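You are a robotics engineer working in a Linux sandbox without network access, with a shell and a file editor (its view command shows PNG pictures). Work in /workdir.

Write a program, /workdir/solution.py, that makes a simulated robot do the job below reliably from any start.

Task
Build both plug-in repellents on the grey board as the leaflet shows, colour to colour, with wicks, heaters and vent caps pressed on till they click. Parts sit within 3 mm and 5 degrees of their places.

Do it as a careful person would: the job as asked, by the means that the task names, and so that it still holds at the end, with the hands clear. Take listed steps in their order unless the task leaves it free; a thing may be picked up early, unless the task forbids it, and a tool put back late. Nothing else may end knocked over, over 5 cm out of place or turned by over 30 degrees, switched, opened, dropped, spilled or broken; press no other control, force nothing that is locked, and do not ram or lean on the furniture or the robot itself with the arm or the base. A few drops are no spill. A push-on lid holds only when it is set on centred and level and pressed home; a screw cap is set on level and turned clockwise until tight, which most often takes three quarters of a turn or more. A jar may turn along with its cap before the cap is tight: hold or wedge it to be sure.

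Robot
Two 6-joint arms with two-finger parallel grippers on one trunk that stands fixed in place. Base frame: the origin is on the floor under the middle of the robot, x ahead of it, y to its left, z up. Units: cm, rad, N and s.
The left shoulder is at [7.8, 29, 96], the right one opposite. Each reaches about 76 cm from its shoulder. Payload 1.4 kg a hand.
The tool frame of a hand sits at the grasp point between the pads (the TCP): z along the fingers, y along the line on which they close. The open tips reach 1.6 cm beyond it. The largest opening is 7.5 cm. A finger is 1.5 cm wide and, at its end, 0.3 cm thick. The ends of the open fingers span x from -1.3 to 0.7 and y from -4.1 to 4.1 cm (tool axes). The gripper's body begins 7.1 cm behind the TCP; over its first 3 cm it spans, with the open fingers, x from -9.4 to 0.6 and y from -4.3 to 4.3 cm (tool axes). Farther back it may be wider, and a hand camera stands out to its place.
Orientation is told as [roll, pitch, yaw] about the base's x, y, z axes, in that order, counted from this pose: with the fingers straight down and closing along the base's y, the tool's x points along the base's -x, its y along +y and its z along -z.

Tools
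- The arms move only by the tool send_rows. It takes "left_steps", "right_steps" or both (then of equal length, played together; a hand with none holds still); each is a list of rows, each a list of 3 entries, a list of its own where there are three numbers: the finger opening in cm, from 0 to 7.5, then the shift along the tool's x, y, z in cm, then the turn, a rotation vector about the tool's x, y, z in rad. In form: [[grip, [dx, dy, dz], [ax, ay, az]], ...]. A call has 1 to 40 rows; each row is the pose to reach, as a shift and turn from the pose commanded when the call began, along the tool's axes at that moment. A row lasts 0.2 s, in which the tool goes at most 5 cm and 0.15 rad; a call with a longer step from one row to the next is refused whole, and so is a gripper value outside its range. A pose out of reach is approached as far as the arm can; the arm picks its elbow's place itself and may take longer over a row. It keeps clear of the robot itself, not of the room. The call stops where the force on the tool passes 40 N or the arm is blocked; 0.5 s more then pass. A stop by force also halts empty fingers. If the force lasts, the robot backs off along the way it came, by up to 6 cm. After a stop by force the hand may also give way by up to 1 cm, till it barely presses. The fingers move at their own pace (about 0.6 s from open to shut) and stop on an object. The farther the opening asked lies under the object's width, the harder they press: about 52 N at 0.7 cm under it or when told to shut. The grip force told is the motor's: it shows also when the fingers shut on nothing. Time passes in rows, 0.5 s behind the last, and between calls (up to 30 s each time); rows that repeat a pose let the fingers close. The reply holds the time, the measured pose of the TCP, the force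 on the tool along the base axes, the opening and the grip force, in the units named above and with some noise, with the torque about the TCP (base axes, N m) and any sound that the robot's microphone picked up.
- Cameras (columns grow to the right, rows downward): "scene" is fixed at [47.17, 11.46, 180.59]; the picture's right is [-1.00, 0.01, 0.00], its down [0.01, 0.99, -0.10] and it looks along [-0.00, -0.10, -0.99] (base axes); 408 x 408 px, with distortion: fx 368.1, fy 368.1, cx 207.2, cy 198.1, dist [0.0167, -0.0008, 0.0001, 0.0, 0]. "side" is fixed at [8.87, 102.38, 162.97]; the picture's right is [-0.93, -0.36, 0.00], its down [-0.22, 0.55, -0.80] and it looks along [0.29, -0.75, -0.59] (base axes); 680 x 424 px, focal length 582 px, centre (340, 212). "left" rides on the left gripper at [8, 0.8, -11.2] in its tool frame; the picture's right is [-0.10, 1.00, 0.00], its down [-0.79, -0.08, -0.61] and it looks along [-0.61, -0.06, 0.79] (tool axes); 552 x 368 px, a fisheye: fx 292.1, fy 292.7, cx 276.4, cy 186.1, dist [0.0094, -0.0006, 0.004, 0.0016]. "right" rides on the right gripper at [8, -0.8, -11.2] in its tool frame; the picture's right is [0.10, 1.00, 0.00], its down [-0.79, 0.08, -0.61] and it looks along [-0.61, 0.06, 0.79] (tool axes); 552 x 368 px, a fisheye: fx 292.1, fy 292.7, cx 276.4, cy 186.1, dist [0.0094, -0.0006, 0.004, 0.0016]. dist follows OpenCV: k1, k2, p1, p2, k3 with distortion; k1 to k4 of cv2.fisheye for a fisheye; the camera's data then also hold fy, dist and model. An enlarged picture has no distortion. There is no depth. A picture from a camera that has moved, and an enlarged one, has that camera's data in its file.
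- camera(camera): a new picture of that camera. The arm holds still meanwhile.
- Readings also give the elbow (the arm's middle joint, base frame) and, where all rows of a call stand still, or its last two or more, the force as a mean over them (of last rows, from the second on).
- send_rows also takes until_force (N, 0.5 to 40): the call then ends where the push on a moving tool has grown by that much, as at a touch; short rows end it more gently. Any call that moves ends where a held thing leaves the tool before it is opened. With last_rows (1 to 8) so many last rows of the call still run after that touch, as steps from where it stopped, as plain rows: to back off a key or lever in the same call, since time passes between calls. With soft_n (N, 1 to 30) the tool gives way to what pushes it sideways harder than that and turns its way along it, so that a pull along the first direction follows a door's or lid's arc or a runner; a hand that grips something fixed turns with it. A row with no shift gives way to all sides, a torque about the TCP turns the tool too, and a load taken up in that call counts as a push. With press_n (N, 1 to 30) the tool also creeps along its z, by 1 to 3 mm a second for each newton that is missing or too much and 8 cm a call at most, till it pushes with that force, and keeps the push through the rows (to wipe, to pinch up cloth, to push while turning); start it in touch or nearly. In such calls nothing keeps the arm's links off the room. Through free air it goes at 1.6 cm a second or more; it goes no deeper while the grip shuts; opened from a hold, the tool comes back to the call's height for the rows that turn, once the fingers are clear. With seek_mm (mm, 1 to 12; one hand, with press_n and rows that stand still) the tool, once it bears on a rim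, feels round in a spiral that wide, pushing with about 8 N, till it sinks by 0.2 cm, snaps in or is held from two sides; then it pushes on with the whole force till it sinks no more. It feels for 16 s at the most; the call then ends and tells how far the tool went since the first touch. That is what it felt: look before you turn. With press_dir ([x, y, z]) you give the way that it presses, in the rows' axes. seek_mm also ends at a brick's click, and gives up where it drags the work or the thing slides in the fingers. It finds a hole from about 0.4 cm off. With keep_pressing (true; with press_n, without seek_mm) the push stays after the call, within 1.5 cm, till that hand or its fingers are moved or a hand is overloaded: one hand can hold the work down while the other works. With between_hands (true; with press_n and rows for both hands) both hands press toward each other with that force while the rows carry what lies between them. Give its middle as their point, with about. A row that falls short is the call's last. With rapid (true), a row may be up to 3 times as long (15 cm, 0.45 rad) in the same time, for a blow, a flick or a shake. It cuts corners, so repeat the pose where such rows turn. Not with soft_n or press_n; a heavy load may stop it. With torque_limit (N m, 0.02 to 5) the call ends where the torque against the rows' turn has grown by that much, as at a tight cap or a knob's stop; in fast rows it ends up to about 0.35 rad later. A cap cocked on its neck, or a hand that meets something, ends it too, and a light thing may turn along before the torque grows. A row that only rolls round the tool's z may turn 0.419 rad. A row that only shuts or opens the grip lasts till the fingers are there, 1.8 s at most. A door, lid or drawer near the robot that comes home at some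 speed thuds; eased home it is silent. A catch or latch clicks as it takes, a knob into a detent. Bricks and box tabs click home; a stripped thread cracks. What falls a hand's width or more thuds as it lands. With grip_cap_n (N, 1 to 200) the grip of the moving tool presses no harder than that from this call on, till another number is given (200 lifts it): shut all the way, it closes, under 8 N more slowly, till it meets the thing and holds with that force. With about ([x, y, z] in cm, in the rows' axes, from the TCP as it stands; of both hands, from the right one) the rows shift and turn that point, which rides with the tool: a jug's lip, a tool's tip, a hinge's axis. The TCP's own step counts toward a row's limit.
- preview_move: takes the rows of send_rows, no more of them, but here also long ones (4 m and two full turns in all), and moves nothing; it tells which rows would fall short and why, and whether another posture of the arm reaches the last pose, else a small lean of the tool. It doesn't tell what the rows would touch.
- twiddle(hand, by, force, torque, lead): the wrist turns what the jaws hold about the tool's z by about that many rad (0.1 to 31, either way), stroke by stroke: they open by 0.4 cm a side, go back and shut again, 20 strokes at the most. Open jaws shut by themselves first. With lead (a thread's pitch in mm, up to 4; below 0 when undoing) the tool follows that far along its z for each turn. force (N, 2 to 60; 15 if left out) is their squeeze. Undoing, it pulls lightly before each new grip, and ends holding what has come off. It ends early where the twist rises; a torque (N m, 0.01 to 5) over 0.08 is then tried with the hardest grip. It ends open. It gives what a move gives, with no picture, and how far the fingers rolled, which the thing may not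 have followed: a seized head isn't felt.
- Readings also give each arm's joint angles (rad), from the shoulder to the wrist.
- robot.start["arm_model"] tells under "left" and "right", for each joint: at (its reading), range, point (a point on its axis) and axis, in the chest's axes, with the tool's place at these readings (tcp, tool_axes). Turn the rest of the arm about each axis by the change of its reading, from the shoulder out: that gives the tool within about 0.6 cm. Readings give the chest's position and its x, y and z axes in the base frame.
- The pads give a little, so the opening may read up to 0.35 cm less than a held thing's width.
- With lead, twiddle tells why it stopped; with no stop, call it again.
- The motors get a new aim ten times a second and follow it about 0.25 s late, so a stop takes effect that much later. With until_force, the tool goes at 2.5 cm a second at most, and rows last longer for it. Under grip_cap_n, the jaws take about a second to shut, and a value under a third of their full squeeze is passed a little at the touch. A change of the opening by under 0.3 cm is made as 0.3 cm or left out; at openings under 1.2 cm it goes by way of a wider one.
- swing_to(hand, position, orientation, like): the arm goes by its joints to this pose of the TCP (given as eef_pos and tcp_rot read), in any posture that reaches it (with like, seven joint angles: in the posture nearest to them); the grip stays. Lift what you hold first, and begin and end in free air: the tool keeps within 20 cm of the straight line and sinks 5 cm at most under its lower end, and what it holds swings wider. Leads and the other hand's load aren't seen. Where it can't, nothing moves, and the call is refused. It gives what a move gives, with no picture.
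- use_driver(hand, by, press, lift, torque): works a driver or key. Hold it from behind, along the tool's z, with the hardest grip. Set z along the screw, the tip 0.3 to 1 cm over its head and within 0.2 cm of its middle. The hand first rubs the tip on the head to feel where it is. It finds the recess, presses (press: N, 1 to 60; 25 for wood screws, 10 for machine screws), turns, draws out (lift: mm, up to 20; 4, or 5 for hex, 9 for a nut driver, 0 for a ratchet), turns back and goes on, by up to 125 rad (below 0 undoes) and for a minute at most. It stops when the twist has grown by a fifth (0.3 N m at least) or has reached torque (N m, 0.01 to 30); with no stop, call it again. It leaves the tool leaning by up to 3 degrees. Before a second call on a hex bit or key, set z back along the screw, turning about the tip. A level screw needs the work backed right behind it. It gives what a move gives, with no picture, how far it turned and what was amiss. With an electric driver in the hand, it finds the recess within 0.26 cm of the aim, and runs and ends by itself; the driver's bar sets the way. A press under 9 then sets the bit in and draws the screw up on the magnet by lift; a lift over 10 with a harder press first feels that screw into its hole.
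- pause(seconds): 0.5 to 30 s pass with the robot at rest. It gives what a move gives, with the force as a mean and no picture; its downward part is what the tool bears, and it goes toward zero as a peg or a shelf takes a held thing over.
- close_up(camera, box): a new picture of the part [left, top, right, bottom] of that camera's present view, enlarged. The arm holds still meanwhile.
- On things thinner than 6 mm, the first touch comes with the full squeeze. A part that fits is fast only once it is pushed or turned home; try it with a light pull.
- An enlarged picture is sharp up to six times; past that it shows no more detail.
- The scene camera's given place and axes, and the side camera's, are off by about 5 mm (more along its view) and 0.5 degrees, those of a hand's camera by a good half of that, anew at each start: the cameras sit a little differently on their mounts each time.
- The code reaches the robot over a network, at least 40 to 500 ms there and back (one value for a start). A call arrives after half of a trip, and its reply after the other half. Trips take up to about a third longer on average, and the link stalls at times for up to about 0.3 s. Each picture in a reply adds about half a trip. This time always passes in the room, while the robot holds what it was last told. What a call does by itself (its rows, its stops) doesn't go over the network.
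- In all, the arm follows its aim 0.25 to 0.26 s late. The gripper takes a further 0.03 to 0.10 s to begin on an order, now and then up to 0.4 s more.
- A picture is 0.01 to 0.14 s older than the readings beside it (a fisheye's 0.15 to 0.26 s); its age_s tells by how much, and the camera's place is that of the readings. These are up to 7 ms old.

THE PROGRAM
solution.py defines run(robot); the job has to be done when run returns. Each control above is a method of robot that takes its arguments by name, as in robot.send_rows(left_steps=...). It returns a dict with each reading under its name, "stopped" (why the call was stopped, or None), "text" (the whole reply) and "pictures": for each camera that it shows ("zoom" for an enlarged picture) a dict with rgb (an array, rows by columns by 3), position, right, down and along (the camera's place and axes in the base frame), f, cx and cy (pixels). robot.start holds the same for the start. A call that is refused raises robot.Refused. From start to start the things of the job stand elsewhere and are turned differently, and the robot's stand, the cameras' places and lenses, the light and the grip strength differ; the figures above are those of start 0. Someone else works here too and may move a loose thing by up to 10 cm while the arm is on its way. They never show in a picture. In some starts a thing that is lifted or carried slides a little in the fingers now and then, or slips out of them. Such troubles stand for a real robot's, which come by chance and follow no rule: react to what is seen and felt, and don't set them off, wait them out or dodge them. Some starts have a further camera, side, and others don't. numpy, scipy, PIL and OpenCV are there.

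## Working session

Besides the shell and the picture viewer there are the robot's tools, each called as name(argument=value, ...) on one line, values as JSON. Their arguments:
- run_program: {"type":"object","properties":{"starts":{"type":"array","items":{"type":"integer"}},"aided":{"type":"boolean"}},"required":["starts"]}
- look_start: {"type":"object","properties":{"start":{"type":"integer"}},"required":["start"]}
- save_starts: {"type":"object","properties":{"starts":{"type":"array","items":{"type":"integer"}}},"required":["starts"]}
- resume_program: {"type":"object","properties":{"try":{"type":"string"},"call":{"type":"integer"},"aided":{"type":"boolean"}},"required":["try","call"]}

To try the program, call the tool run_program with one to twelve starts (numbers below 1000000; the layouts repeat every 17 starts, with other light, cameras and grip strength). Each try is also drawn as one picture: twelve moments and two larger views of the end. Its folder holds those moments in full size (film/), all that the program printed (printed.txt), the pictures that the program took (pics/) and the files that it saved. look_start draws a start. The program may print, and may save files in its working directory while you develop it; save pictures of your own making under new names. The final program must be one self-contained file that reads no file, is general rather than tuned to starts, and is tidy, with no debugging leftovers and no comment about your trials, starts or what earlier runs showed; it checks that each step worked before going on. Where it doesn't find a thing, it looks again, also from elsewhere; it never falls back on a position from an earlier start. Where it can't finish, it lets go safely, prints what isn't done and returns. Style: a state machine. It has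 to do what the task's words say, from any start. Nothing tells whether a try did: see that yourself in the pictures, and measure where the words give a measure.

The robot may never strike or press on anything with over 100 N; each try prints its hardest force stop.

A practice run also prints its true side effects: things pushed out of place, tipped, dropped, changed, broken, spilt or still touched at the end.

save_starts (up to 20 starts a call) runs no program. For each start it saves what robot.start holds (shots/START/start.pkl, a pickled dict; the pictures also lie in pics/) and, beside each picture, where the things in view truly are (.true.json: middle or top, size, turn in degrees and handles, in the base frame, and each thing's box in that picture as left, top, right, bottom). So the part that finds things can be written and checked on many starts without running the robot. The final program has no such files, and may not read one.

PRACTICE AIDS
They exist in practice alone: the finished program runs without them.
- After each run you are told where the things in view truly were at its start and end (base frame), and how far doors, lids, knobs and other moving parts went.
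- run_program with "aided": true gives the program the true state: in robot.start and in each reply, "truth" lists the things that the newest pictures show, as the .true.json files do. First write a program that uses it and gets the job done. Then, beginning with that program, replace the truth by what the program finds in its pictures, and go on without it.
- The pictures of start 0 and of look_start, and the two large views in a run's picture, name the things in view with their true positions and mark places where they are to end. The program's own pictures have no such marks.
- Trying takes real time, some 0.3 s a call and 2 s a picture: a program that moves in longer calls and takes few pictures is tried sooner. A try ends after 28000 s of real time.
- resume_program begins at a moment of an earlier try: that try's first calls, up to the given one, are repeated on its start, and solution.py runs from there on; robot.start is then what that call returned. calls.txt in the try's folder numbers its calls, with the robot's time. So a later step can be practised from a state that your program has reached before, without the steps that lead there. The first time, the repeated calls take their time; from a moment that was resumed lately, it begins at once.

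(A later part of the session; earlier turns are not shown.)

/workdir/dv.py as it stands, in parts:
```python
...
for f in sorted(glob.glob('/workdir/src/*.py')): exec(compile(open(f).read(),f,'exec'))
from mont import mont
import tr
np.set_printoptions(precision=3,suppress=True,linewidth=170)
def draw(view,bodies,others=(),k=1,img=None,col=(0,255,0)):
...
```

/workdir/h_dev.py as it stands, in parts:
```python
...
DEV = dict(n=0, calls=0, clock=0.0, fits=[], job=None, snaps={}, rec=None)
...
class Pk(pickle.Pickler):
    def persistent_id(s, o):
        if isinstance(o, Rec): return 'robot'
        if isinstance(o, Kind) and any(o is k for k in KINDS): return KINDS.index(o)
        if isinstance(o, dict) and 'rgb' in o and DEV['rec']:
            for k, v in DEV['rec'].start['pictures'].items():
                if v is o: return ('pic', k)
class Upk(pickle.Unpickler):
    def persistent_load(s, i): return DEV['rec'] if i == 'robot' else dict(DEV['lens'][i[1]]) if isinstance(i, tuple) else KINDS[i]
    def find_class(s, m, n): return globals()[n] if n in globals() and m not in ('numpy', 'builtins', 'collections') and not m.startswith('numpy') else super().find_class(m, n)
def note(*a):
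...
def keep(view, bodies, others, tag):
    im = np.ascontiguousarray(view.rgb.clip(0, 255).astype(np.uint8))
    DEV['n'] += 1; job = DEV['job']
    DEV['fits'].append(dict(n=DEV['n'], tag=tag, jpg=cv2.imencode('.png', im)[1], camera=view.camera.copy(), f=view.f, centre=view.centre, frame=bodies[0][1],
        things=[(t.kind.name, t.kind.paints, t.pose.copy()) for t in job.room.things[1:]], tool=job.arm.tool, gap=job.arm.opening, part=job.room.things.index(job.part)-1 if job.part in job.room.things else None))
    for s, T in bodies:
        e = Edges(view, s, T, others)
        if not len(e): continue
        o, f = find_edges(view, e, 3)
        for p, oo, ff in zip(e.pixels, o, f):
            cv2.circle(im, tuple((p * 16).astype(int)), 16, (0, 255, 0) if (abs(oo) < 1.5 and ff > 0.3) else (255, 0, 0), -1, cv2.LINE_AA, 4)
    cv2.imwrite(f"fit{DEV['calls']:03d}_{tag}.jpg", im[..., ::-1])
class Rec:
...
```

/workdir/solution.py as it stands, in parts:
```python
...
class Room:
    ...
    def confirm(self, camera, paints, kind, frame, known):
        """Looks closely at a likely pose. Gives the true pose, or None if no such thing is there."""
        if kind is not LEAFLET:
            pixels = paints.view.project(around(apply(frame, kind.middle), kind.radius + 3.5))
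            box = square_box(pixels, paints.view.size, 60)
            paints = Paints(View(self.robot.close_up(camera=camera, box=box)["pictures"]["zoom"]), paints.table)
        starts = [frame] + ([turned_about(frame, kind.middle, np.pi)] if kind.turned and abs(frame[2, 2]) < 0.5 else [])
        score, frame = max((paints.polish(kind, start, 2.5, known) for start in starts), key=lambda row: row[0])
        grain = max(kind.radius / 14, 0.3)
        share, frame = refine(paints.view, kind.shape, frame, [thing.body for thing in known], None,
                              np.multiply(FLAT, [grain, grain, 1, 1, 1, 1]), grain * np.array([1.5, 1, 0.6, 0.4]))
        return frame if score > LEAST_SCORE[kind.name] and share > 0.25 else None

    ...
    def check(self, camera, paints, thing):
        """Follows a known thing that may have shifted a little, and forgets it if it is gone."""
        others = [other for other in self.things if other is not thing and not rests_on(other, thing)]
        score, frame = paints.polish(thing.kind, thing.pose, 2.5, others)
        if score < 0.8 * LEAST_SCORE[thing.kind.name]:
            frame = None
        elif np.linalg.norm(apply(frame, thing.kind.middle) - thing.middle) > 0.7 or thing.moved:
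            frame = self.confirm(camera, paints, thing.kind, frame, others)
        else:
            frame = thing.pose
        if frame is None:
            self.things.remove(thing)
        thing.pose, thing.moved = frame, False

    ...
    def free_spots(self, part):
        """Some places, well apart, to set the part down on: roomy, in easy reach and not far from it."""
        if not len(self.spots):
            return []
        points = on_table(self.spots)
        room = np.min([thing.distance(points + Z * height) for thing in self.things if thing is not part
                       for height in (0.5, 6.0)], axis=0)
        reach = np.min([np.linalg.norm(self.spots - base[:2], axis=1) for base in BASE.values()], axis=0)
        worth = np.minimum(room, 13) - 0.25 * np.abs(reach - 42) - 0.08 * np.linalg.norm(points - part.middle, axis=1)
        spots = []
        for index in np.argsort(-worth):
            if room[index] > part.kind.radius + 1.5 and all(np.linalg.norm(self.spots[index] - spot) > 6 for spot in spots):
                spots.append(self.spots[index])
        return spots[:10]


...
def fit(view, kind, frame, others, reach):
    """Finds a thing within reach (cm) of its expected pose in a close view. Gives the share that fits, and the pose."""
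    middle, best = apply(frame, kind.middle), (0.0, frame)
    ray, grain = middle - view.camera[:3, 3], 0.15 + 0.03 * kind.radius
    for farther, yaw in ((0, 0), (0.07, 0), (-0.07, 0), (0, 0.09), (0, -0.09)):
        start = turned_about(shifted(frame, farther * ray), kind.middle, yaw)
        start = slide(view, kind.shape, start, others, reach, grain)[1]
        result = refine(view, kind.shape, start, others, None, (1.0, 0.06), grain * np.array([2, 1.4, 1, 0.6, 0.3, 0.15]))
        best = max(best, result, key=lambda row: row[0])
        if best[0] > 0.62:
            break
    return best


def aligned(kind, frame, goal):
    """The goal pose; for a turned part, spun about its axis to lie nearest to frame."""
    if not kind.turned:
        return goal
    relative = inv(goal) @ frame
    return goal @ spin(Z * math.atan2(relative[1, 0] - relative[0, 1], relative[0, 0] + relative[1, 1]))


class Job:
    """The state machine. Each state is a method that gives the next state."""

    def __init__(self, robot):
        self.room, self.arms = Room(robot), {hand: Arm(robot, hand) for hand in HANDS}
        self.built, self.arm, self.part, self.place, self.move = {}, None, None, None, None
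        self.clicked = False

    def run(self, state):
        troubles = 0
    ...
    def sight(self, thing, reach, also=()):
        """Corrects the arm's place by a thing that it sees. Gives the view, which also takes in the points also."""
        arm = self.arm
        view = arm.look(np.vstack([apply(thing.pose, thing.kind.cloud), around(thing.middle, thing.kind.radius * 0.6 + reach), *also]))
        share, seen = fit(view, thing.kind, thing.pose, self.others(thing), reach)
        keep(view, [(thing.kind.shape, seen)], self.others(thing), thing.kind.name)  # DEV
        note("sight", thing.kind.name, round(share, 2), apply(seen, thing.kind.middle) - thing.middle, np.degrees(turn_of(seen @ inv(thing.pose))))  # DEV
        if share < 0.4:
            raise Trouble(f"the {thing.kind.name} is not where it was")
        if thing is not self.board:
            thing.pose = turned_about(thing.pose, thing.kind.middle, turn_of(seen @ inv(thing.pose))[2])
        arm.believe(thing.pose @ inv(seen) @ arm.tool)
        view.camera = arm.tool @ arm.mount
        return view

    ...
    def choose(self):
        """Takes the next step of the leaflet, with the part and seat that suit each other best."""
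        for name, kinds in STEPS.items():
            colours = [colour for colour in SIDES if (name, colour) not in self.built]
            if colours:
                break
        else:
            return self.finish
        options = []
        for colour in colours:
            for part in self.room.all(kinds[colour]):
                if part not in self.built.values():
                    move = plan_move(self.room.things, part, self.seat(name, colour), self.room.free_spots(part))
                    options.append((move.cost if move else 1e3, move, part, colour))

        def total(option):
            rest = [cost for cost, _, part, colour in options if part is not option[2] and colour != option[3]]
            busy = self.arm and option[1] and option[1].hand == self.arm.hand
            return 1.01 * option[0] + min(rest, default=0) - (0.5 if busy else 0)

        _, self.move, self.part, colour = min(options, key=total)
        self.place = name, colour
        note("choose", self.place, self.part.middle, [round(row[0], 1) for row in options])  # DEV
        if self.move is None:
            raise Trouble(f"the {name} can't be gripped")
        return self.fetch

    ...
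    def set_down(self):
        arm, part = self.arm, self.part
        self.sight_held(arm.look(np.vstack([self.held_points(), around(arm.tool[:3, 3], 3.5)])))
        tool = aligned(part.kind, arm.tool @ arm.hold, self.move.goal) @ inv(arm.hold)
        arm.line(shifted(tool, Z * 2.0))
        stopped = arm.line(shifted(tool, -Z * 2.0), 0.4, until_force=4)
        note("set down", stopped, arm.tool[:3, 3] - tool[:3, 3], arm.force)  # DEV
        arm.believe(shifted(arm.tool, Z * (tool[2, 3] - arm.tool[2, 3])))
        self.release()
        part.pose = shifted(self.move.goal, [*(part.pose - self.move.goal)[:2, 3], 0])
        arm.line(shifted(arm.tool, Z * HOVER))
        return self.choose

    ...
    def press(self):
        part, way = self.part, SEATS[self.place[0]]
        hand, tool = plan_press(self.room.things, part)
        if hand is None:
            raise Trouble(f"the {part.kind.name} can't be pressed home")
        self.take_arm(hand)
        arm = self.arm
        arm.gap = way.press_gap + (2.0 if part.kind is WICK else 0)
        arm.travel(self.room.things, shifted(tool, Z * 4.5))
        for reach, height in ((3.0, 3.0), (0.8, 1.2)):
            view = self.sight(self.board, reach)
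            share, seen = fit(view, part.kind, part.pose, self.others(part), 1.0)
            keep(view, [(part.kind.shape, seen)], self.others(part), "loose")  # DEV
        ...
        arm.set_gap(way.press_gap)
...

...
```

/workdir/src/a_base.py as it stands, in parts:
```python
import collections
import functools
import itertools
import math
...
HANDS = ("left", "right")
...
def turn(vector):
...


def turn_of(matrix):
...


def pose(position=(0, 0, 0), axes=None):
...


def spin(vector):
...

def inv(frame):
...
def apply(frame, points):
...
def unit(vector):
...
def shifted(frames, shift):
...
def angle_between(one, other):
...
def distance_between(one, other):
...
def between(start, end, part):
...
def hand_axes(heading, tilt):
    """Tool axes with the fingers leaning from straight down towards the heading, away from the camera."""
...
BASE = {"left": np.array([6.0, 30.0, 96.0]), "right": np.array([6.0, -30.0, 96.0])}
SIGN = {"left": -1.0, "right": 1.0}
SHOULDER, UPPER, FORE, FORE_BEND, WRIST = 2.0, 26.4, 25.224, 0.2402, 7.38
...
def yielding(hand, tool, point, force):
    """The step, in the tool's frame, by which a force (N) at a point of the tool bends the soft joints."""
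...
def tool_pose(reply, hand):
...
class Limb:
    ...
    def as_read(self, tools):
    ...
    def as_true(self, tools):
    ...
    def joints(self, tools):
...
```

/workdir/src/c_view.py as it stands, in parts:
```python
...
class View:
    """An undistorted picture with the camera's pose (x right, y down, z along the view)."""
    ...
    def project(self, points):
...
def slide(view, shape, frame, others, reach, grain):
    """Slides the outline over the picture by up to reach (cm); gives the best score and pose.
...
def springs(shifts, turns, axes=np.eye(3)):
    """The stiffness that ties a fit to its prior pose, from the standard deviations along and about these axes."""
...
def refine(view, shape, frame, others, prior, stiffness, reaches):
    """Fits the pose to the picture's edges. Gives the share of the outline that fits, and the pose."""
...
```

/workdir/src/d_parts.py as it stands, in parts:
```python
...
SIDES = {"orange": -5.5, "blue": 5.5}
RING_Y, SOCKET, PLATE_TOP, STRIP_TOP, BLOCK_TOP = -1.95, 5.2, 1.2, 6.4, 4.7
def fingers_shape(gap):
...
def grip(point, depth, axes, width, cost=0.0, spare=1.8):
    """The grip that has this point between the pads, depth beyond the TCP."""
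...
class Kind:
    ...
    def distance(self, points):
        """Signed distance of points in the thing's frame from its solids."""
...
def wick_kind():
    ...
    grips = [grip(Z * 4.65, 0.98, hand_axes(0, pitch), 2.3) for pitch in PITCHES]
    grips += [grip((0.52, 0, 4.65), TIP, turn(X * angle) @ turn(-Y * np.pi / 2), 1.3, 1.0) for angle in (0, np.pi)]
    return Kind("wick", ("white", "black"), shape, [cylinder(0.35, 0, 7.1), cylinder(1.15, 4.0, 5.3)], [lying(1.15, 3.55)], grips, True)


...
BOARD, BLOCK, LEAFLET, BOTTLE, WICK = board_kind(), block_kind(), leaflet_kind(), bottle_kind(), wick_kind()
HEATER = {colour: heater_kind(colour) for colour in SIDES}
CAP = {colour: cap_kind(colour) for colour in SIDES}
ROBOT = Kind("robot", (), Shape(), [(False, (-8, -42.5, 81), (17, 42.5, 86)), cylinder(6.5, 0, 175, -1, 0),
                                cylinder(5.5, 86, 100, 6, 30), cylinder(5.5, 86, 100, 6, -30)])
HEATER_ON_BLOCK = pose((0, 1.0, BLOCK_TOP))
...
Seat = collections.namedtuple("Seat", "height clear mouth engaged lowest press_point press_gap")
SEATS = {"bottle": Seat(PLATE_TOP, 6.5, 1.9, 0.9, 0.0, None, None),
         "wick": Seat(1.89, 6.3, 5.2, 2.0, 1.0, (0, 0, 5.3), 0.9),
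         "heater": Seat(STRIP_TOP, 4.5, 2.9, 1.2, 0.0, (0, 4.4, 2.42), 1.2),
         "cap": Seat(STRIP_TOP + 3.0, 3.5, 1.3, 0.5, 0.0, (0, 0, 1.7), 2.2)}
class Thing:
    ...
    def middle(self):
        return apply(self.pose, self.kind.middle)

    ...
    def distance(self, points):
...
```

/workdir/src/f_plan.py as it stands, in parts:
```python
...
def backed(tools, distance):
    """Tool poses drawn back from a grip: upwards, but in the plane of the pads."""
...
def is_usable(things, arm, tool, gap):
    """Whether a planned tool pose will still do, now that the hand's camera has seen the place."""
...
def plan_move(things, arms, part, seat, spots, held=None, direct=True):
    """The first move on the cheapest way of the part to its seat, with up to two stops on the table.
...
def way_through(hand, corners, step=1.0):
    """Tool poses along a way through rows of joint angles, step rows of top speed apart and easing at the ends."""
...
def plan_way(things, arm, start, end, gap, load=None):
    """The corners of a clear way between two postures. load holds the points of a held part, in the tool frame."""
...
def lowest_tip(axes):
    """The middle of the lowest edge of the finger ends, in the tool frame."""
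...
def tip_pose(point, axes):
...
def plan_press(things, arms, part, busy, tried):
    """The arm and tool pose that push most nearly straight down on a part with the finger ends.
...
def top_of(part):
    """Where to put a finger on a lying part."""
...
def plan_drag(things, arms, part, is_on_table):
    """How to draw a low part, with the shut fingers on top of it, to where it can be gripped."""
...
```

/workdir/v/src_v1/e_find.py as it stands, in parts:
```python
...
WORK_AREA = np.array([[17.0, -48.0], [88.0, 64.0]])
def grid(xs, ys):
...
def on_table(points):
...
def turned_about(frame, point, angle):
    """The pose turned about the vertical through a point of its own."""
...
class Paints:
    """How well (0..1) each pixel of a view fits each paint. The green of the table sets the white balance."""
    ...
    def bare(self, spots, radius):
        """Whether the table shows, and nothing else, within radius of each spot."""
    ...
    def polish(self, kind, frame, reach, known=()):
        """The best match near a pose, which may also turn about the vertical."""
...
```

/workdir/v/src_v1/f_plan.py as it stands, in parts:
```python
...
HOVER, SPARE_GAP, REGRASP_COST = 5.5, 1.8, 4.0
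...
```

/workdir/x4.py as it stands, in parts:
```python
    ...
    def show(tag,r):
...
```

```bash
cd /workdir && sed -i 's/grip((0.52, 0, 4.65), TIP, turn(X \* angle) @ turn(-Y \* np.pi \/ 2), 1.3, 1.0) for angle in (0, np.pi)\]/grip((0.55, 0, 4.65), TIP, turn(side * X * np.pi \/ 2) @ turn(-Y * np.pi \/ 2), 1.3, 1.0) for side in (-1, 1)]/' src/d_parts.py && grep -n "0.55, 0, 4.65" src/d_parts.py
cat > src/g_arm.py <<'E'


# ---------------------------------------------------------------- the cameras and the arms

TUCKED = np.array([0.0, -0.38, 1.66, 1.35, 0.0, 0.0])
GRIP_FORCE = 30


class Trouble(Exception):
    """A step did not work out; the job looks at the table anew."""


def square_box(pixels, lens, least):
    """The smallest square about the pixels that lies in the camera's picture."""
    size = np.array(np.shape(lens["rgb"])[1::-1])
    low, high = np.clip(pixels.min(0), 0, size), np.clip(pixels.max(0), 0, size)
    side = min(max(*(high - low), least), *size)
    corner = np.clip((low + high - side) / 2, 0, size - side)
    return [int(value) for value in (*corner, *(corner + side))]


def around(point, radius):
    return point + radius * np.r_[np.eye(3), -np.eye(3)]


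class FixedCamera:
    def __init__(self, robot, name):
        self.robot, self.name, self.lens = robot, name, robot.start["pictures"][name]

    def overview(self):
        picture = dict(self.robot.camera(camera=self.name)["pictures"][self.name])
        if np.any(picture.get("dist", 0)):
            matrix = np.array([[picture["f"], 0, picture["cx"]], [0, picture["f"], picture["cy"]], [0, 0, 1.0]])
            picture["rgb"] = cv2.undistort(np.ascontiguousarray(picture["rgb"]), matrix, np.array(picture["dist"], float))
        return View(picture)

    def look(self, points):
        """An enlarged picture that takes in these points."""
        box = square_box(View(self.lens).project(points), self.lens, 60)
        return View(self.robot.close_up(camera=self.name, box=box)["pictures"]["zoom"])


class Arm(Limb):
    """Each call asks for the step from the pose as read to the wanted one, which takes out the joints' sag."""

    def __init__(self, robot, hand):
        super().__init__(hand)
        self.robot, self.lens = robot, robot.start["pictures"][hand]
        self.reply, self.read = robot.start, tool_pose(robot.start, hand)
        self.given_mount = self.mount = inv(self.read) @ View(self.lens).camera
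        self.gap, self.parked, self.calibrated, self.clicked = 7.5, False, False, False
        self.part = self.grip = None

    @property
    def tool(self):
        return self.as_true(self.read)

    @property
    def opening(self):
        return self.reply[self.hand + "_finger_gap"]

    @property
    def force(self):
        return np.array(self.reply.get(self.hand + "_mean force", self.reply[self.hand + "_wrist_force"]))

    @property
    def fingers(self):
        return fingers_shape(round(self.opening, 2)), self.tool

    def believe(self, tool):
        self.shift, self.twist = tool[:3, 3] - self.read[:3, 3], tool[:3, :3] @ self.read[:3, :3].T
        self.take_along()

    def take_along(self):
        if self.part:
            self.part.pose = self.tool @ inv(self.grip.tool)

    # ------------------------------------------------------------ moving

    def step(self, steps, **options):
        """One call through steps in the tool's frame. Gives why it stopped early, if it did."""
        rows = [[float(self.gap), step[:3, 3].tolist(), turn_of(step).tolist()] for step in steps]
        before, self.reply = self.opening, self.robot.send_rows(**{self.hand + "_steps": rows}, **options)
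        self.read = tool_pose(self.reply, self.hand)
        self.take_along()
        heard = str(self.reply.get("heard"))
        self.clicked = (self.clicked or "snap" in heard or "click" in heard) and "pop" not in heard
        if self.part and self.opening < before - 0.5:
            raise Trouble(f"the {self.part.kind.name} slipped in the fingers")
        return self.reply["stopped"]

    def send(self, tools, **options):
        return self.step(inv(self.read) @ self.as_read(tools), **options)

    def line(self, *stops, pace=1.5, **options):
        """Straight moves from pose to pose, at pace cm a row."""
        tools = [self.tool]
        for end in stops:
            start = tools[-1]
            count = int(max(distance_between(start, end) / pace, angle_between(start, end) / 0.07)) + 1
            tools += [between(start, end, (row + 1) / count) for row in range(count)]
        return self.send(tools[1:41], **options)

    def settle(self, tool, tolerance, tries=3):
        """Moves till the readings agree with the pose."""
        for _ in range(tries):
            if distance_between(tool, self.tool) < tolerance and angle_between(tool, self.tool) < 0.015:
                break
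            self.line(tool)

    def follow(self, corners):
        reads = way_through(self.hand, corners)
        for first in range(0, len(reads) - 1, 39):
            if self.step(inv(self.read) @ reads[first:first + 40]):
                raise Trouble(f"the {self.hand} arm was stopped on its way: {self.reply['stopped']}")
        if distance_between(self.read, reads[-1]) > 4 or angle_between(self.read, reads[-1]) > 0.2:
            raise Trouble(f"the {self.hand} arm fell short")

    def way(self, things, start, end):
        load = apply(inv(self.grip.tool), self.part.kind.cloud) if self.part else None
        corners = plan_way([thing for thing in things if thing is not self.part], self, start, end,
                           max(self.gap, self.opening), load)
        if corners is None:
            raise Trouble(f"the {self.hand} arm has no clear way")
        return corners

    def travel(self, things, tool):
        """Goes to a pose by a clear way. From the parking place it swings round tucked in, over what isn't surveyed."""
        here, end = self.joints(self.tool)[0], self.joints(tool)[0]
        corners = [here, *self.way(things, np.r_[end[0], TUCKED[1:]], end)] if self.parked else self.way(things, here, end)
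        self.parked = False
        self.follow(corners)

    def park(self, things):
        """Tucks the arm in and swings it out to the side, clear of the table and of the cameras' view."""
        if not self.parked:
            here = self.joints(self.tool)[0]
            self.follow(self.way(things, here, np.r_[here[0], TUCKED[1:]]) + [np.r_[OUTWARD[self.hand] * np.pi / 2, TUCKED[1:]]])
            self.parked = True

    def touch(self, force, tools):
        """Goes through the poses while creeping down to bear on something with this force."""
        return self.send(tools, press_n=force, press_dir=(-self.read[2, :3]).tolist())

    def push(self, point, forces):
        """Pushes straight down with a point of the tool, harder and harder till something clicks, and eases off."""
        total = np.eye(4)
        for force in forces:
            if self.clicked:
                break
            step = yielding(self.hand, self.read, apply(self.read, point), self.force - Z * force)
            if self.step([between(np.eye(4), step, part) for part in (0.25, 0.5, 0.75, 1, 1, 1)]):
                return
            note("push", force, self.force, self.tool[:3, 3], self.clicked)  # DEV
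            total = total @ step
        self.step([between(np.eye(4), inv(total), part) for part in (0.25, 0.5, 0.75, 1)])

    # ------------------------------------------------------------ gripping

    def set_gap(self, gap, **options):
        self.gap = gap
        self.send([self.tool], **options)

    def grasp(self, part, grip):
        self.set_gap(0.0, grip_cap_n=GRIP_FORCE)
        note("gripped", self.opening, self.reply[self.hand + "_grip_force"], (inv(part.pose @ grip.tool) @ self.tool)[:3, 3])  # DEV
        part.handled = True
        if not -0.5 < self.opening - grip.width < 0.3:
            self.let_go(grip.gap)
            raise Trouble(f"the fingers missed the {part.kind.name}")
        self.part, self.grip = part, grip

    def let_go(self, gap):
        self.part = None
        for _ in range(3):
            self.set_gap(gap)
            if self.opening > gap - 0.6:
                return
        raise Trouble(f"the {self.hand} hand does not open")

    # ------------------------------------------------------------ seeing

    def zoom(self, pixels, least):
        picture = self.robot.close_up(camera=self.hand, box=square_box(pixels, self.lens, least))["pictures"]["zoom"]
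        self.read = View(picture).camera @ inv(self.given_mount)
        self.take_along()
        return View(picture, self.tool @ self.mount)

    def overview(self):
        return self.zoom(np.array([[self.lens["cx"], self.lens["cy"]]]), np.inf)

    def look(self, points):
        """An enlarged picture of the hand's camera that takes in these points."""
        local = apply(inv(self.tool @ self.mount), points)
        angle = np.arctan2(np.hypot(local[:, 0], local[:, 1]), local[:, 2])
        return self.zoom(unit(local[:, :2]) * angle[:, None] * self.lens["f"] + [self.lens["cx"], self.lens["cy"]], 100)

    def calibrate(self):
        """Finds where the camera truly sits, from the open fingers in its picture."""
        ends = [(x, y * (self.opening / 2 + 1.5), z) for y in (-1, 1) for x, z in ((1, 3), (-2, -2))]
        view = self.look(apply(self.tool, ends))
        shape, tool = self.fingers
        start = slide(view, shape, tool, (), 0.8, 0.08)[1]
        share, seen = refine(view, shape, start, (), tool, springs(0.3, 0.006), (0.4, 0.25, 0.15, 0.08, 0.05))
        if share > 0.55:
            self.mount, self.calibrated = inv(seen) @ view.camera, True
        note("mount", round(share, 2), (self.mount - self.given_mount)[:3, 3])  # DEV
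E
sed -i 's/^SIGN = {"left": -1.0, "right": 1.0}/OUTWARD = {"left": 1.0, "right": -1.0}/' src/a_base.py
cat > src/h_room.py <<'E'


# ---------------------------------------------------------------- what stands where

LEAST_SCORE = {"board": 0.45, "leaflet": 0.45, "block": 0.5, "heater": 0.45, "cap": 0.5, "bottle": 0.42, "wick": 0.6}
STOCK = [(BOARD, 1), (LEAFLET, 1), (BLOCK, 2), *[(kind, 1) for kind in (*HEATER.values(), *CAP.values())],
         (BOTTLE, 2), (WICK, 2)]


def rests_on(upper, lower):
    return upper.middle[2] > lower.middle[2] + 1 and lower.distance(upper.points).min() < 0.5


def both_ways(kind, frame):
    """The pose, and for a turned part that lies on its side also the pose end for end."""
    return [frame] + ([turned_about(frame, kind.centre, np.pi)] if kind.turned and abs(frame[2, 2]) < 0.5 else [])


class Room:
    """The model of the table and what is on it."""

    def __init__(self, robot):
        self.things, self.spots, self.mounted = [Thing(ROBOT, np.eye(4))], np.zeros((0, 2)), {}
        self.cameras = [FixedCamera(robot, name) for name in ("scene", "side") if name in robot.start["pictures"]]

    def all(self, kind):
        return [thing for thing in self.things if thing.kind is kind]

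    def without(self, *left_out):
        return [thing for thing in self.things if thing not in left_out]

    @property
    def board(self):
        return self.all(BOARD)[0]

    def mount(self, part, frame):
        """Notes that a part sits on the board, and so goes wherever that goes."""
        part.pose, self.mounted[part] = frame, inv(self.board.pose) @ frame

    def loose(self, *left_out):
        return [thing for thing in self.without(*left_out, *self.mounted) if thing.kind not in (ROBOT, LEAFLET)]

    def missing(self):
        return [kind for kind, count in STOCK if len(self.all(kind)) < count]

    def confirm(self, camera, paints, kind, frame, known):
        """Looks closely at a likely pose. Gives the true pose, or None if no such thing is there."""
        if kind is not LEAFLET:
            paints = Paints(camera.look(around(apply(frame, kind.middle), kind.radius + 3.5)), paints.table)
        score, frame = max((paints.polish(kind, start, 2.5, known) for start in both_ways(kind, frame)), key=lambda row: row[0])
        grain = max(kind.radius / 14, 0.3)
        share, frame = refine(paints.view, kind.shape, frame, [thing.body for thing in known], frame,
                              springs((grain, grain, 0.01), (0.001, 0.001, 0.1)), grain * np.array([1.5, 1, 0.6, 0.4]))
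        note("confirm", kind.name, round(score, 2), round(share, 2), apply(frame, kind.middle))  # DEV
        return frame if score > LEAST_SCORE[kind.name] and share > 0.25 else None

    def candidates(self, paints, kind):
        """Lists of (score, pose) for a kind of thing, from its likeliest ways to rest to the less likely ones."""
        if kind.name == "heater":
            yield sorted((paints.polish(kind, block.pose @ spin(Z * angle) @ HEATER_ON_BLOCK, 2, self.things)
                          for block in self.all(BLOCK) for angle in (0, np.pi)), key=lambda row: -row[0])
        yield paints.search(kind, kind.rests[:1], self.things)
        if kind.rests[1:]:
            yield paints.search(kind, kind.rests[1:], self.things)

    def find(self, camera, paints, kind, count):
        """Searches an overview till count things of the kind are known."""
        for found in self.candidates(paints, kind):
            for score, frame in found[:count + 2]:
                vacant = all(thing.distance(apply(frame, kind.cloud)).min() > -1.2 for thing in self.all(kind))
                if score > 0.8 * LEAST_SCORE[kind.name] and vacant:
                    frame = self.confirm(camera, paints, kind, frame, self.things)
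                    self.things += [Thing(kind, frame)] if frame is not None else []
                if len(self.all(kind)) == count:
                    return

    def search(self, camera, paints):
        for kind, count in STOCK:
            if len(self.all(kind)) < count:
                self.find(camera, paints, kind, count)
            if kind is BOARD and self.all(BOARD):
                for part, frame in self.mounted.items():
                    part.pose = self.board.pose @ frame

    def check(self, camera, paints, thing):
        """Follows a known thing that may have shifted a little, and forgets it if it is gone."""
        others = self.without(thing, *[other for other in self.loose() if other.handled and rests_on(other, thing)])
        score, frame = paints.polish(thing.kind, thing.pose, 2.5, others)
        moved = np.linalg.norm(apply(frame, thing.kind.cloud) - thing.points, axis=1).max() > 0.7 + 0.05 * thing.kind.radius
        if score < 0.8 * LEAST_SCORE[thing.kind.name]:
            frame = None
        elif moved or thing.handled:
            frame = self.confirm(camera, paints, thing.kind, frame, others)
        else:
            frame = thing.pose
        note("check", thing.kind.name, round(score, 2), "gone" if frame is None else (frame - thing.pose)[:3, 3])  # DEV
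        if frame is None:
            self.things.remove(thing)
        else:
            thing.pose, thing.handled = frame, False

    def survey(self, held):
        """Brings the model up to date from the fixed cameras."""
        for camera in self.cameras:
            paints = Paints(camera.overview())
            if camera is self.cameras[0]:
                for thing in self.loose(*held):
                    self.check(camera, paints, thing)
                spots = grid(*[np.arange(low, high, 2.5) for low, high in WORK_AREA.T]).reshape(-1, 2)
                self.spots = spots[paints.bare(spots, 5.5)]
            self.search(camera, paints)
            if not self.missing():
                break

    def is_disturbed(self):
        """Whether bare table shows where a loose thing should be."""
        places = np.array([thing.middle[:2] for thing in self.loose()])
        return Paints(self.cameras[0].overview()).bare(places, 1.5).any()

    def is_on_table(self, point):
        return len(self.spots) > 10 and (ConvexHull(self.spots).equations @ [*point[:2], 1]).max() < 1.0

    def free_spots(self, part):
        """Some places, well apart, to set the part down on: roomy, in easy reach and not far from it."""
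        points = on_table(self.spots)
        room = np.min([thing.distance(points + Z * height) for thing in self.without(part) for height in (0.5, 6.0)], axis=0)
        reach = np.min([np.linalg.norm(self.spots - base[:2], axis=1) for base in BASE.values()], axis=0)
        worth = np.minimum(room, 13) - 0.25 * np.abs(reach - 42) - 0.08 * np.linalg.norm(points - part.middle, axis=1)
        spots = []
        for index in np.argsort(-worth):
            if room[index] > part.kind.radius + 1.5 and all(np.linalg.norm(self.spots[index] - spot) > 6 for spot in spots):
                spots.append(self.spots[index])
        return spots[:10]
E
cat > src/i_job.py <<'E'


# ---------------------------------------------------------------- the job

STEPS = {"bottle": {colour: BOTTLE for colour in SIDES}, "wick": {colour: WICK for colour in SIDES},
         "heater": HEATER, "cap": CAP}
PRESS_FORCES, MOST_PRESSES, MOST_EFFORT = (17, 28, 36), 4, 22


def fit(view, kind, frame, others, reach, stiffness):
    """Finds a thing within reach (cm) of its expected pose in a close view. Gives the share that fits, and the pose."""
    ray, grain, best = apply(frame, kind.middle) - view.camera[:3, 3], 0.15 + 0.03 * kind.radius, (0.0, frame)
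    for farther, yaw in ((0, 0), (0.07, 0), (-0.07, 0), (0, 0.1), (0, -0.1), (0, 0.22), (0, -0.22))[:3 + 4 * (reach > 2)]:
        start = turned_about(shifted(frame, farther * ray), kind.middle, yaw)
        start = slide(view, kind.shape, start, others, reach, grain)[1]
        result = refine(view, kind.shape, start, others, frame, stiffness, grain * np.array([2, 1.4, 1, 0.6, 0.3, 0.15]))
        best = max(best, result, key=lambda row: row[0])
        if best[0] > 0.62:
            break
    keep(view, [(kind.shape, best[1])], others, kind.name)  # DEV
    return best


def aligned(kind, frame, goal):
    """The goal pose; for a turned part, spun about its axis to lie nearest to frame."""
    if not kind.turned:
        return goal
    relative = inv(goal) @ frame
    return goal @ spin(Z * math.atan2(relative[1, 0] - relative[0, 1], relative[0, 0] + relative[1, 1]))


def misfit(part, seat):
    """How far the part strays sideways from over its seat at the most, and how high over it it is."""
    off = inv(aligned(part.kind, part.pose, seat)) @ part.pose
    return np.linalg.norm((apply(off, part.kind.cloud) - part.kind.cloud)[:, :2], axis=1).max(), off[2, 3]


class Job:
    """The state machine. Each state is a method that gives the next state."""

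    def __init__(self, robot):
        self.room, self.arms = Room(robot), [Arm(robot, hand) for hand in HANDS]
        self.failures = Trouble, robot.Refused, np.linalg.LinAlgError
        self.arm = self.part = self.place = self.move = None
        self.built, self.presses, self.unheard, self.effort = {}, [], [], 0

    def run(self, state):
        while state:
            note("state", state.__name__)  # DEV
            try:
                state = state()
            except self.failures as trouble:
                print("Trouble:", trouble)
                note("TROUBLE", trouble)  # DEV
                self.effort += 2
                state = self.recover if self.effort < MOST_EFFORT + 8 else self.give_up

    @property
    def way(self):
        return SEATS[self.place[0]]

    def seat(self, name, colour):
        """Where a part belongs. A wick goes by its bottle, which has some play in its ring."""
        seat = self.room.board.pose @ pose((SIDES[colour], RING_Y, SEATS[name].height))
        if name == "wick":
            seat[:2, 3] = apply(self.built["bottle", colour].pose, Z * 5)[:2]
        return seat

    def take_arm(self, arm):
        for other in self.arms:
            if other is not arm:
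                other.park(self.room.things)
        self.arm = arm

    # ------------------------------------------------------------ seeing with the hand's camera

    def bodies_near(self, left_out):
        tool = self.arm.tool[:3, 3]
        return [self.arm.fingers] + [thing.body for thing in self.room.without(left_out)
                                     if np.linalg.norm(thing.middle - tool) < 32]

    def sight(self, thing, reach):
        """Corrects the arm's place by a thing that it sees."""
        arm, kind = self.arm, thing.kind
        if not arm.calibrated and arm.opening > 2.5 and not arm.part:
            arm.calibrate()
        view = arm.look(np.vstack([thing.points, around(thing.middle, kind.radius * 0.6 + reach)]))
        fits = [fit(view, kind, frame, self.bodies_near(thing), reach, springs(1.5, 0.06))
                for frame in both_ways(kind, thing.pose)[:1 + (reach > 2)]]
        share, seen = max(fits, key=lambda row: row[0])
        offset = apply(seen, kind.middle) - thing.middle
        note("sight", kind.name, [round(row[0], 2) for row in fits], offset, np.degrees(turn_of(seen @ inv(thing.pose))))  # DEV
        if share < 0.42 or share > fits[0][0] + 0.1 or (np.linalg.norm(offset) > 2.5 and not thing.doubted):
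            thing.handled = thing.doubted = True
            raise Trouble(f"the {kind.name} is not where it was")
        if thing is not self.room.board:
            thing.pose = turned_about(thing.pose, kind.middle, turn_of(fits[0][1] @ inv(thing.pose))[2])
        arm.believe(thing.pose @ inv(fits[0][1]) @ arm.tool)
        note("  arm", arm.hand, arm.shift, np.degrees(turn_of(arm.twist)), "q", arm.joints(arm.tool)[0])  # DEV

    def sight_held(self, support=None):
        """Finds how the part sits in the fingers and, in the same picture, where the part that takes it stands."""
        arm, part = self.arm, self.part
        view = arm.look(np.vstack([around(part.middle, part.kind.radius + 0.8), (support or part).points]))
        share, seen = fit(view, part.kind, part.pose, self.bodies_near(part), 1.2,
                          springs((0.4, 0.04, 0.4), (0.02, 0.12, 0.03), arm.tool[:3, :3]))
        note("held", round(share, 2), (apply(seen, part.kind.middle) - part.middle) @ arm.tool[:3, :3], np.degrees(turn_of(seen @ inv(part.pose)) @ arm.tool[:3, :3]))  # DEV
        if share > 0.38:
            arm.grip = arm.grip._replace(tool=inv(seen) @ arm.tool)
            arm.take_along()
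        if support:
            share, seen = fit(view, support.kind, support.pose, self.bodies_near(support), 0.5, springs((0.1, 0.1, 0.01), 0.002))
            note("support", round(share, 2), (seen - support.pose)[:3, 3])  # DEV
            if share > 0.45:
                self.room.mount(support, seen)

    def sight_seated(self, reach):
        """Gives the height over its seat of the part that was put there, unless it has gone astray."""
        part, seat = self.part, self.seat(*self.place)
        self.sight(self.room.board, reach)
        view = self.arm.look(around(part.middle, part.kind.radius + 1.2))
        share, seen = fit(view, part.kind, part.pose, self.bodies_near(part), 1.2, springs((0.2, 0.2, 0.6), 0.06))
        if share > 0.38:
            self.room.mount(part, seen)
        stray, height = misfit(part, seat)
        note("seated", round(share, 2), (inv(seat) @ part.pose)[:3, 3], np.degrees(turn_of(inv(aligned(part.kind, part.pose, seat)) @ part.pose)), round(stray, 2))  # DEV
        if not self.arm.clicked and (share < 0.38 or stray > 0.75 or height > self.way.engaged + 0.2):
            self.unseat()
        return height

    def unseat(self):
        del self.room.mounted[self.part]
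        raise Trouble(f"the {self.place[0]} does not sit on its place")

    # ------------------------------------------------------------ states: finding and choosing

    def survey(self):
        self.take_arm(None)
        self.room.survey([arm.part for arm in self.arms])
        return self.look_around if self.room.missing() else self.choose

    def look_around(self):
        """Searches with the hands' cameras for what the fixed ones don't show."""
        for arm, bearing in itertools.product(self.arms, (0.6, 0.0, -0.6)):
            if self.room.missing() and not any(other.part for other in self.arms):
                self.take_arm(arm)
                heading, arm.gap = OUTWARD[arm.hand] * bearing, 7.5
                arm.travel(self.room.things, pose(BASE[arm.hand] + turn(Z * heading) @ (34, 0, 2), hand_axes(heading, 0.0)))
                self.room.search(arm, Paints(arm.overview()))
        return self.choose

    def glance(self):
        return self.survey if self.room.is_disturbed() else self.choose

    def choose(self):
        """Takes the next step of the leaflet, with the part and seat that suit each other best."""
        room, self.effort = self.room, self.effort + 1
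        steps = [(name, colour) for name in STEPS for colour in SIDES if (name, colour) not in self.built]
        if not steps or self.effort > MOST_EFFORT or not room.all(BOARD):
            return self.finish
        if self.part in room.mounted and self.place in steps:
            return self.press
        if any(arm.part for arm in self.arms):
            return self.replan
        options = [(plan_move(room.things, self.arms, part, self.seat(*place), room.free_spots(part)), part, place)
                   for place in steps if place[0] == steps[0][0]
                   for part in room.all(STEPS[place[0]][place[1]]) if part not in room.mounted]
        if not options:
            raise Trouble(f"no {steps[0][0]} is in sight")

        def total(option):
            move, part, place = option
            rest = [other.cost if other else 100 for other, thing, seat in options if thing is not part and seat != place]
            return min(rest, default=0) + (1.01 * move.cost - 0.5 * (move.arm is self.arm) if move else 101)

        self.move, self.part, self.place = min(options, key=total)
        note("choose", self.place, self.part.middle, [row[0] and round(float(row[0].cost), 1) for row in options], self.move and (self.move.arm.hand, self.move.grip.width, self.move.seated))  # DEV
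        self.presses = []
        return self.fetch if self.move else self.drag

    def replan(self, direct=True):
        """Finds a new way on for the part that is in the hand."""
        arm = next(arm for arm in self.arms if arm.part)
        self.effort += 1
        self.take_arm(arm)
        move = plan_move(self.room.things, self.arms, self.part, self.seat(*self.place), self.room.free_spots(self.part),
                         (arm, arm.grip), direct and self.effort < MOST_EFFORT)
        self.move = (move or self.move._replace(goal=self.move.start, seated=False))._replace(start=self.move.start)
        return self.carry

    # ------------------------------------------------------------ states: moving a part

    def hover(self, aim, height, gap):
        """Brings the hand over the tool pose that aim gives for the part as it is seen. Gives that pose."""
        arm = self.arm
        arm.gap = gap
        arm.travel(self.room.things, backed(aim(), height))
        for reach in (3.5, 1.0, 1.0):
            self.sight(self.part, reach)
            tool = aim()
            above = backed(tool, arm.tool[2, 3] - tool[2, 3])
            if distance_between(above, arm.tool) < 1.0 and angle_between(above, arm.tool) < 0.06:
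                break
            arm.line(backed(tool, height - 1))
        return tool

    def drag(self):
        part = self.part
        drag = plan_drag(self.room.things, self.arms, part, self.room.is_on_table)
        if drag is None:
            raise Trouble(f"the {part.kind.name} is out of reach")
        arm = drag.arm
        self.take_arm(arm)
        tool = self.hover(lambda: tip_pose(top_of(part), drag.tool[:3, :3]), 4.0, 3.0)
        arm.gap, part.handled = 0.0, True
        arm.line(shifted(tool, Z * 2.0))
        arm.settle(shifted(tool, Z * 0.5), 0.15)
        arm.touch(4, [arm.tool] * 6)
        note("on top", arm.tool[:3, 3] - tool[:3, 3], arm.force)  # DEV
        arm.touch(4, [shifted(arm.tool, drag.shift * part) for part in np.linspace(0.05, 1, 20)])
        arm.line(shifted(arm.tool, Z * 4.0))
        part.pose = shifted(part.pose, (arm.tool - tool)[:3, 3] * [1, 1, 0])
        return self.survey

    def fetch(self):
        part, move, arm = self.part, self.move, self.move.arm
        self.take_arm(arm)
        part.pose = move.start
        tool = self.hover(lambda: part.pose @ move.grip.tool, HOVER, move.grip.gap)
        if not is_usable(self.room.things, arm, tool, move.grip.gap):
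            return self.choose
        arm.line(backed(tool, 3.5), backed(tool, 1.0))
        for _ in range(3):
            stopped = arm.line(tool, pace=0.5, until_force=15)
            if distance_between(tool, arm.tool) < 0.2:
                break
        note("down", stopped, arm.tool[:3, 3] - tool[:3, 3], arm.force)  # DEV
        if distance_between(tool, arm.tool) > 0.6:
            part.handled = True
            raise Trouble(f"the fingers don't get down to the {part.kind.name}")
        arm.grasp(part, move.grip)
        arm.line(shifted(arm.tool, Z * HOVER), pace=1.2)
        return self.carry

    def carry(self):
        arm, move = self.arm, self.move
        arm.travel(self.room.things, shifted(move.goal, Z * (self.way.clear if move.seated else HOVER)) @ arm.grip.tool)
        return self.insert if move.seated else self.set_down

    def set_down(self):
        arm, part, goal = self.arm, self.part, self.move.goal
        self.sight_held()
        tool = aligned(part.kind, part.pose, goal) @ arm.grip.tool
        arm.line(shifted(tool, Z * 3.0), shifted(tool, Z * 1.5))
        arm.touch(3, [shifted(tool, Z * (arm.tool - tool)[2, 3])] * 10)
        note("set down", arm.tool[:3, 3] - tool[:3, 3], arm.force)  # DEV
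        arm.believe(shifted(arm.tool, Z * np.clip((tool - arm.tool)[2, 3], -1.5, 1.5)))
        arm.let_go(arm.grip.gap)
        part.pose = shifted(goal, (part.pose - goal)[:3, 3] * [1, 1, 0])
        arm.line(backed(arm.tool, HOVER))
        return self.survey if any(thing.doubted and thing.handled for thing in self.room.things) else self.choose

    def line_up(self):
        """Brings the held part to just over its seat. Gives the tool pose that has it home, if that can be had."""
        arm, part, way = self.arm, self.part, self.way
        for attempt in range(7):
            self.sight(self.room.board, 0.8 if attempt else 3.0)
            self.sight_held(self.built["bottle", self.place[1]] if part.kind is WICK else None)
            seat = self.seat(*self.place)
            stray, height = misfit(part, seat)
            tool = aligned(part.kind, part.pose, seat) @ arm.grip.tool
            note("align", (inv(seat) @ part.pose)[:3, 3], round(stray, 2))  # DEV
            if height < way.mouth + 0.5 and stray < 0.11 + 0.03 * attempt:
                return shifted(arm.tool, -Z * height)
            if not is_usable(self.room.without(part), arm, shifted(tool, Z * way.lowest), arm.grip.gap):
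                return None
            stops = [shifted(tool, Z * level) for level in (height, way.mouth if stray < 1.5 else way.clear)]
            arm.line(*stops[height < way.mouth + 0.5:])
            arm.settle(stops[-1], 0.08, 2)
        raise Trouble(f"the {part.kind.name} does not line up with its place")

    def insert(self):
        arm, part, way = self.arm, self.part, self.way
        arm.clicked = False
        for force in (8, 12, 16):
            home = self.line_up()
            if home is None:
                return self.replan
            stopped = arm.line(shifted(home, Z * (way.lowest or -0.2)), pace=0.45, until_force=force)
            note("lowered", stopped, arm.tool[:3, 3] - home[:3, 3], arm.force)  # DEV
            if force > 8 and (arm.tool - home)[2, 3] > way.engaged:
                arm.send([arm.tool] * 4, press_n=8, press_dir=(-arm.read[2, :3]).tolist(), seek_mm=4)
                note("sought", arm.tool[:3, 3] - home[:3, 3], arm.force, arm.reply["stopped"])  # DEV
            if (arm.tool - home)[2, 3] < way.engaged or arm.clicked:
                arm.let_go(arm.grip.gap)
                self.room.mount(part, aligned(part.kind, part.pose, self.seat(*self.place)))
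                arm.line(backed(arm.tool, 4.0))
                return self.verify if arm.clicked or part.kind is BOTTLE else self.press
            arm.line(shifted(home, Z * way.mouth))
        raise Trouble(f"the {part.kind.name} does not go in")

    # ------------------------------------------------------------ states: pressing home and checking

    def press(self):
        part, way = self.part, self.way
        arm, tool = plan_press(self.room.things, self.arms, part, self.arm, self.presses)
        if arm is None:
            raise Trouble(f"the {part.kind.name} can't be pressed home")
        self.take_arm(arm)
        arm.gap, arm.clicked = max(way.press_gap, 2.8), False
        arm.travel(self.room.things, shifted(tool, Z * 3.8))
        if part.kind is BOTTLE:
            return self.verify
        for reach in (3.0, 0.8):
            height = self.sight_seated(reach)
            tool = tip_pose(apply(part.pose, way.press_point), tool[:3, :3])
            stray = np.linalg.norm((tool - arm.tool)[:2, 3])
            arm.line(shifted(tool, Z * 2.8))
            if stray < 1.0:
                break
        self.presses.append(tool)
        arm.settle(shifted(tool, Z * 1.1), 0.12, 2)
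        arm.set_gap(way.press_gap)
        if part.kind is WICK and (height > 0.35 or self.presses[1:]):
            arm.step([pose(Y * shift) for shift in (0.25, 0.5, 0.5, 0, -0.5, -0.5, 0, 0.5, 0.5, 0, -0.5, -0.5, 0)])
        arm.line(shifted(tool, Z * 0.3), pace=0.5)
        arm.touch(6, [arm.tool] * 6)
        note("touch", arm.tool[:3, 3] - tool[:3, 3], arm.force, arm.tool[:3, 3])  # DEV
        arm.push(lowest_tip(tool[:3, :3]), PRESS_FORCES)
        note("eased", arm.tool[:3, 3] - tool[:3, 3], arm.force)  # DEV
        arm.gap = 2.8
        arm.line(shifted(arm.tool, Z * 1.0), shifted(arm.tool, Z * 4.0))
        return self.verify

    def verify(self):
        part, seat = self.part, self.seat(*self.place)
        height = self.sight_seated(1.5)
        if part.kind is BOTTLE:
            if height > 0.35:
                self.unseat()
        elif not self.arm.clicked:
            if len(self.presses) < MOST_PRESSES:
                return self.press
            if height > 0.3:
                self.unseat()
            self.unheard.append(self.place)
        if part.kind is BOTTLE:
            seat[:2, 3] = part.middle[:2]
        self.room.mount(part, seat)
        self.built[self.place], self.effort = part, 0
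        return self.glance

    # ------------------------------------------------------------ states: trouble and the end

    def recover(self):
        """Gets the hand clear. What it still holds is put aside; then the table is looked at anew."""
        arm = self.arm
        if arm and not arm.parked:
            if arm.part and arm.opening < 0.25:
                arm.part = None
            arm.line(shifted(arm.tool, Z * 3.5) if arm.part else backed(arm.tool, 3.5))
            if arm.part:
                self.part.doubted = True
                return self.replan(direct=False)
        return self.survey

    def give_up(self):
        """Lowers whatever is still held till it rests, and lets go of it."""
        for arm in self.arms:
            with contextlib.suppress(*self.failures):
                if arm.part:
                    arm.touch(3, [arm.tool] * 25)
                    arm.let_go(arm.grip.gap)
                    arm.line(backed(arm.tool, HOVER))
        return self.finish

    def finish(self):
        for arm in self.arms:
            with contextlib.suppress(*self.failures):
                arm.park(self.room.things)
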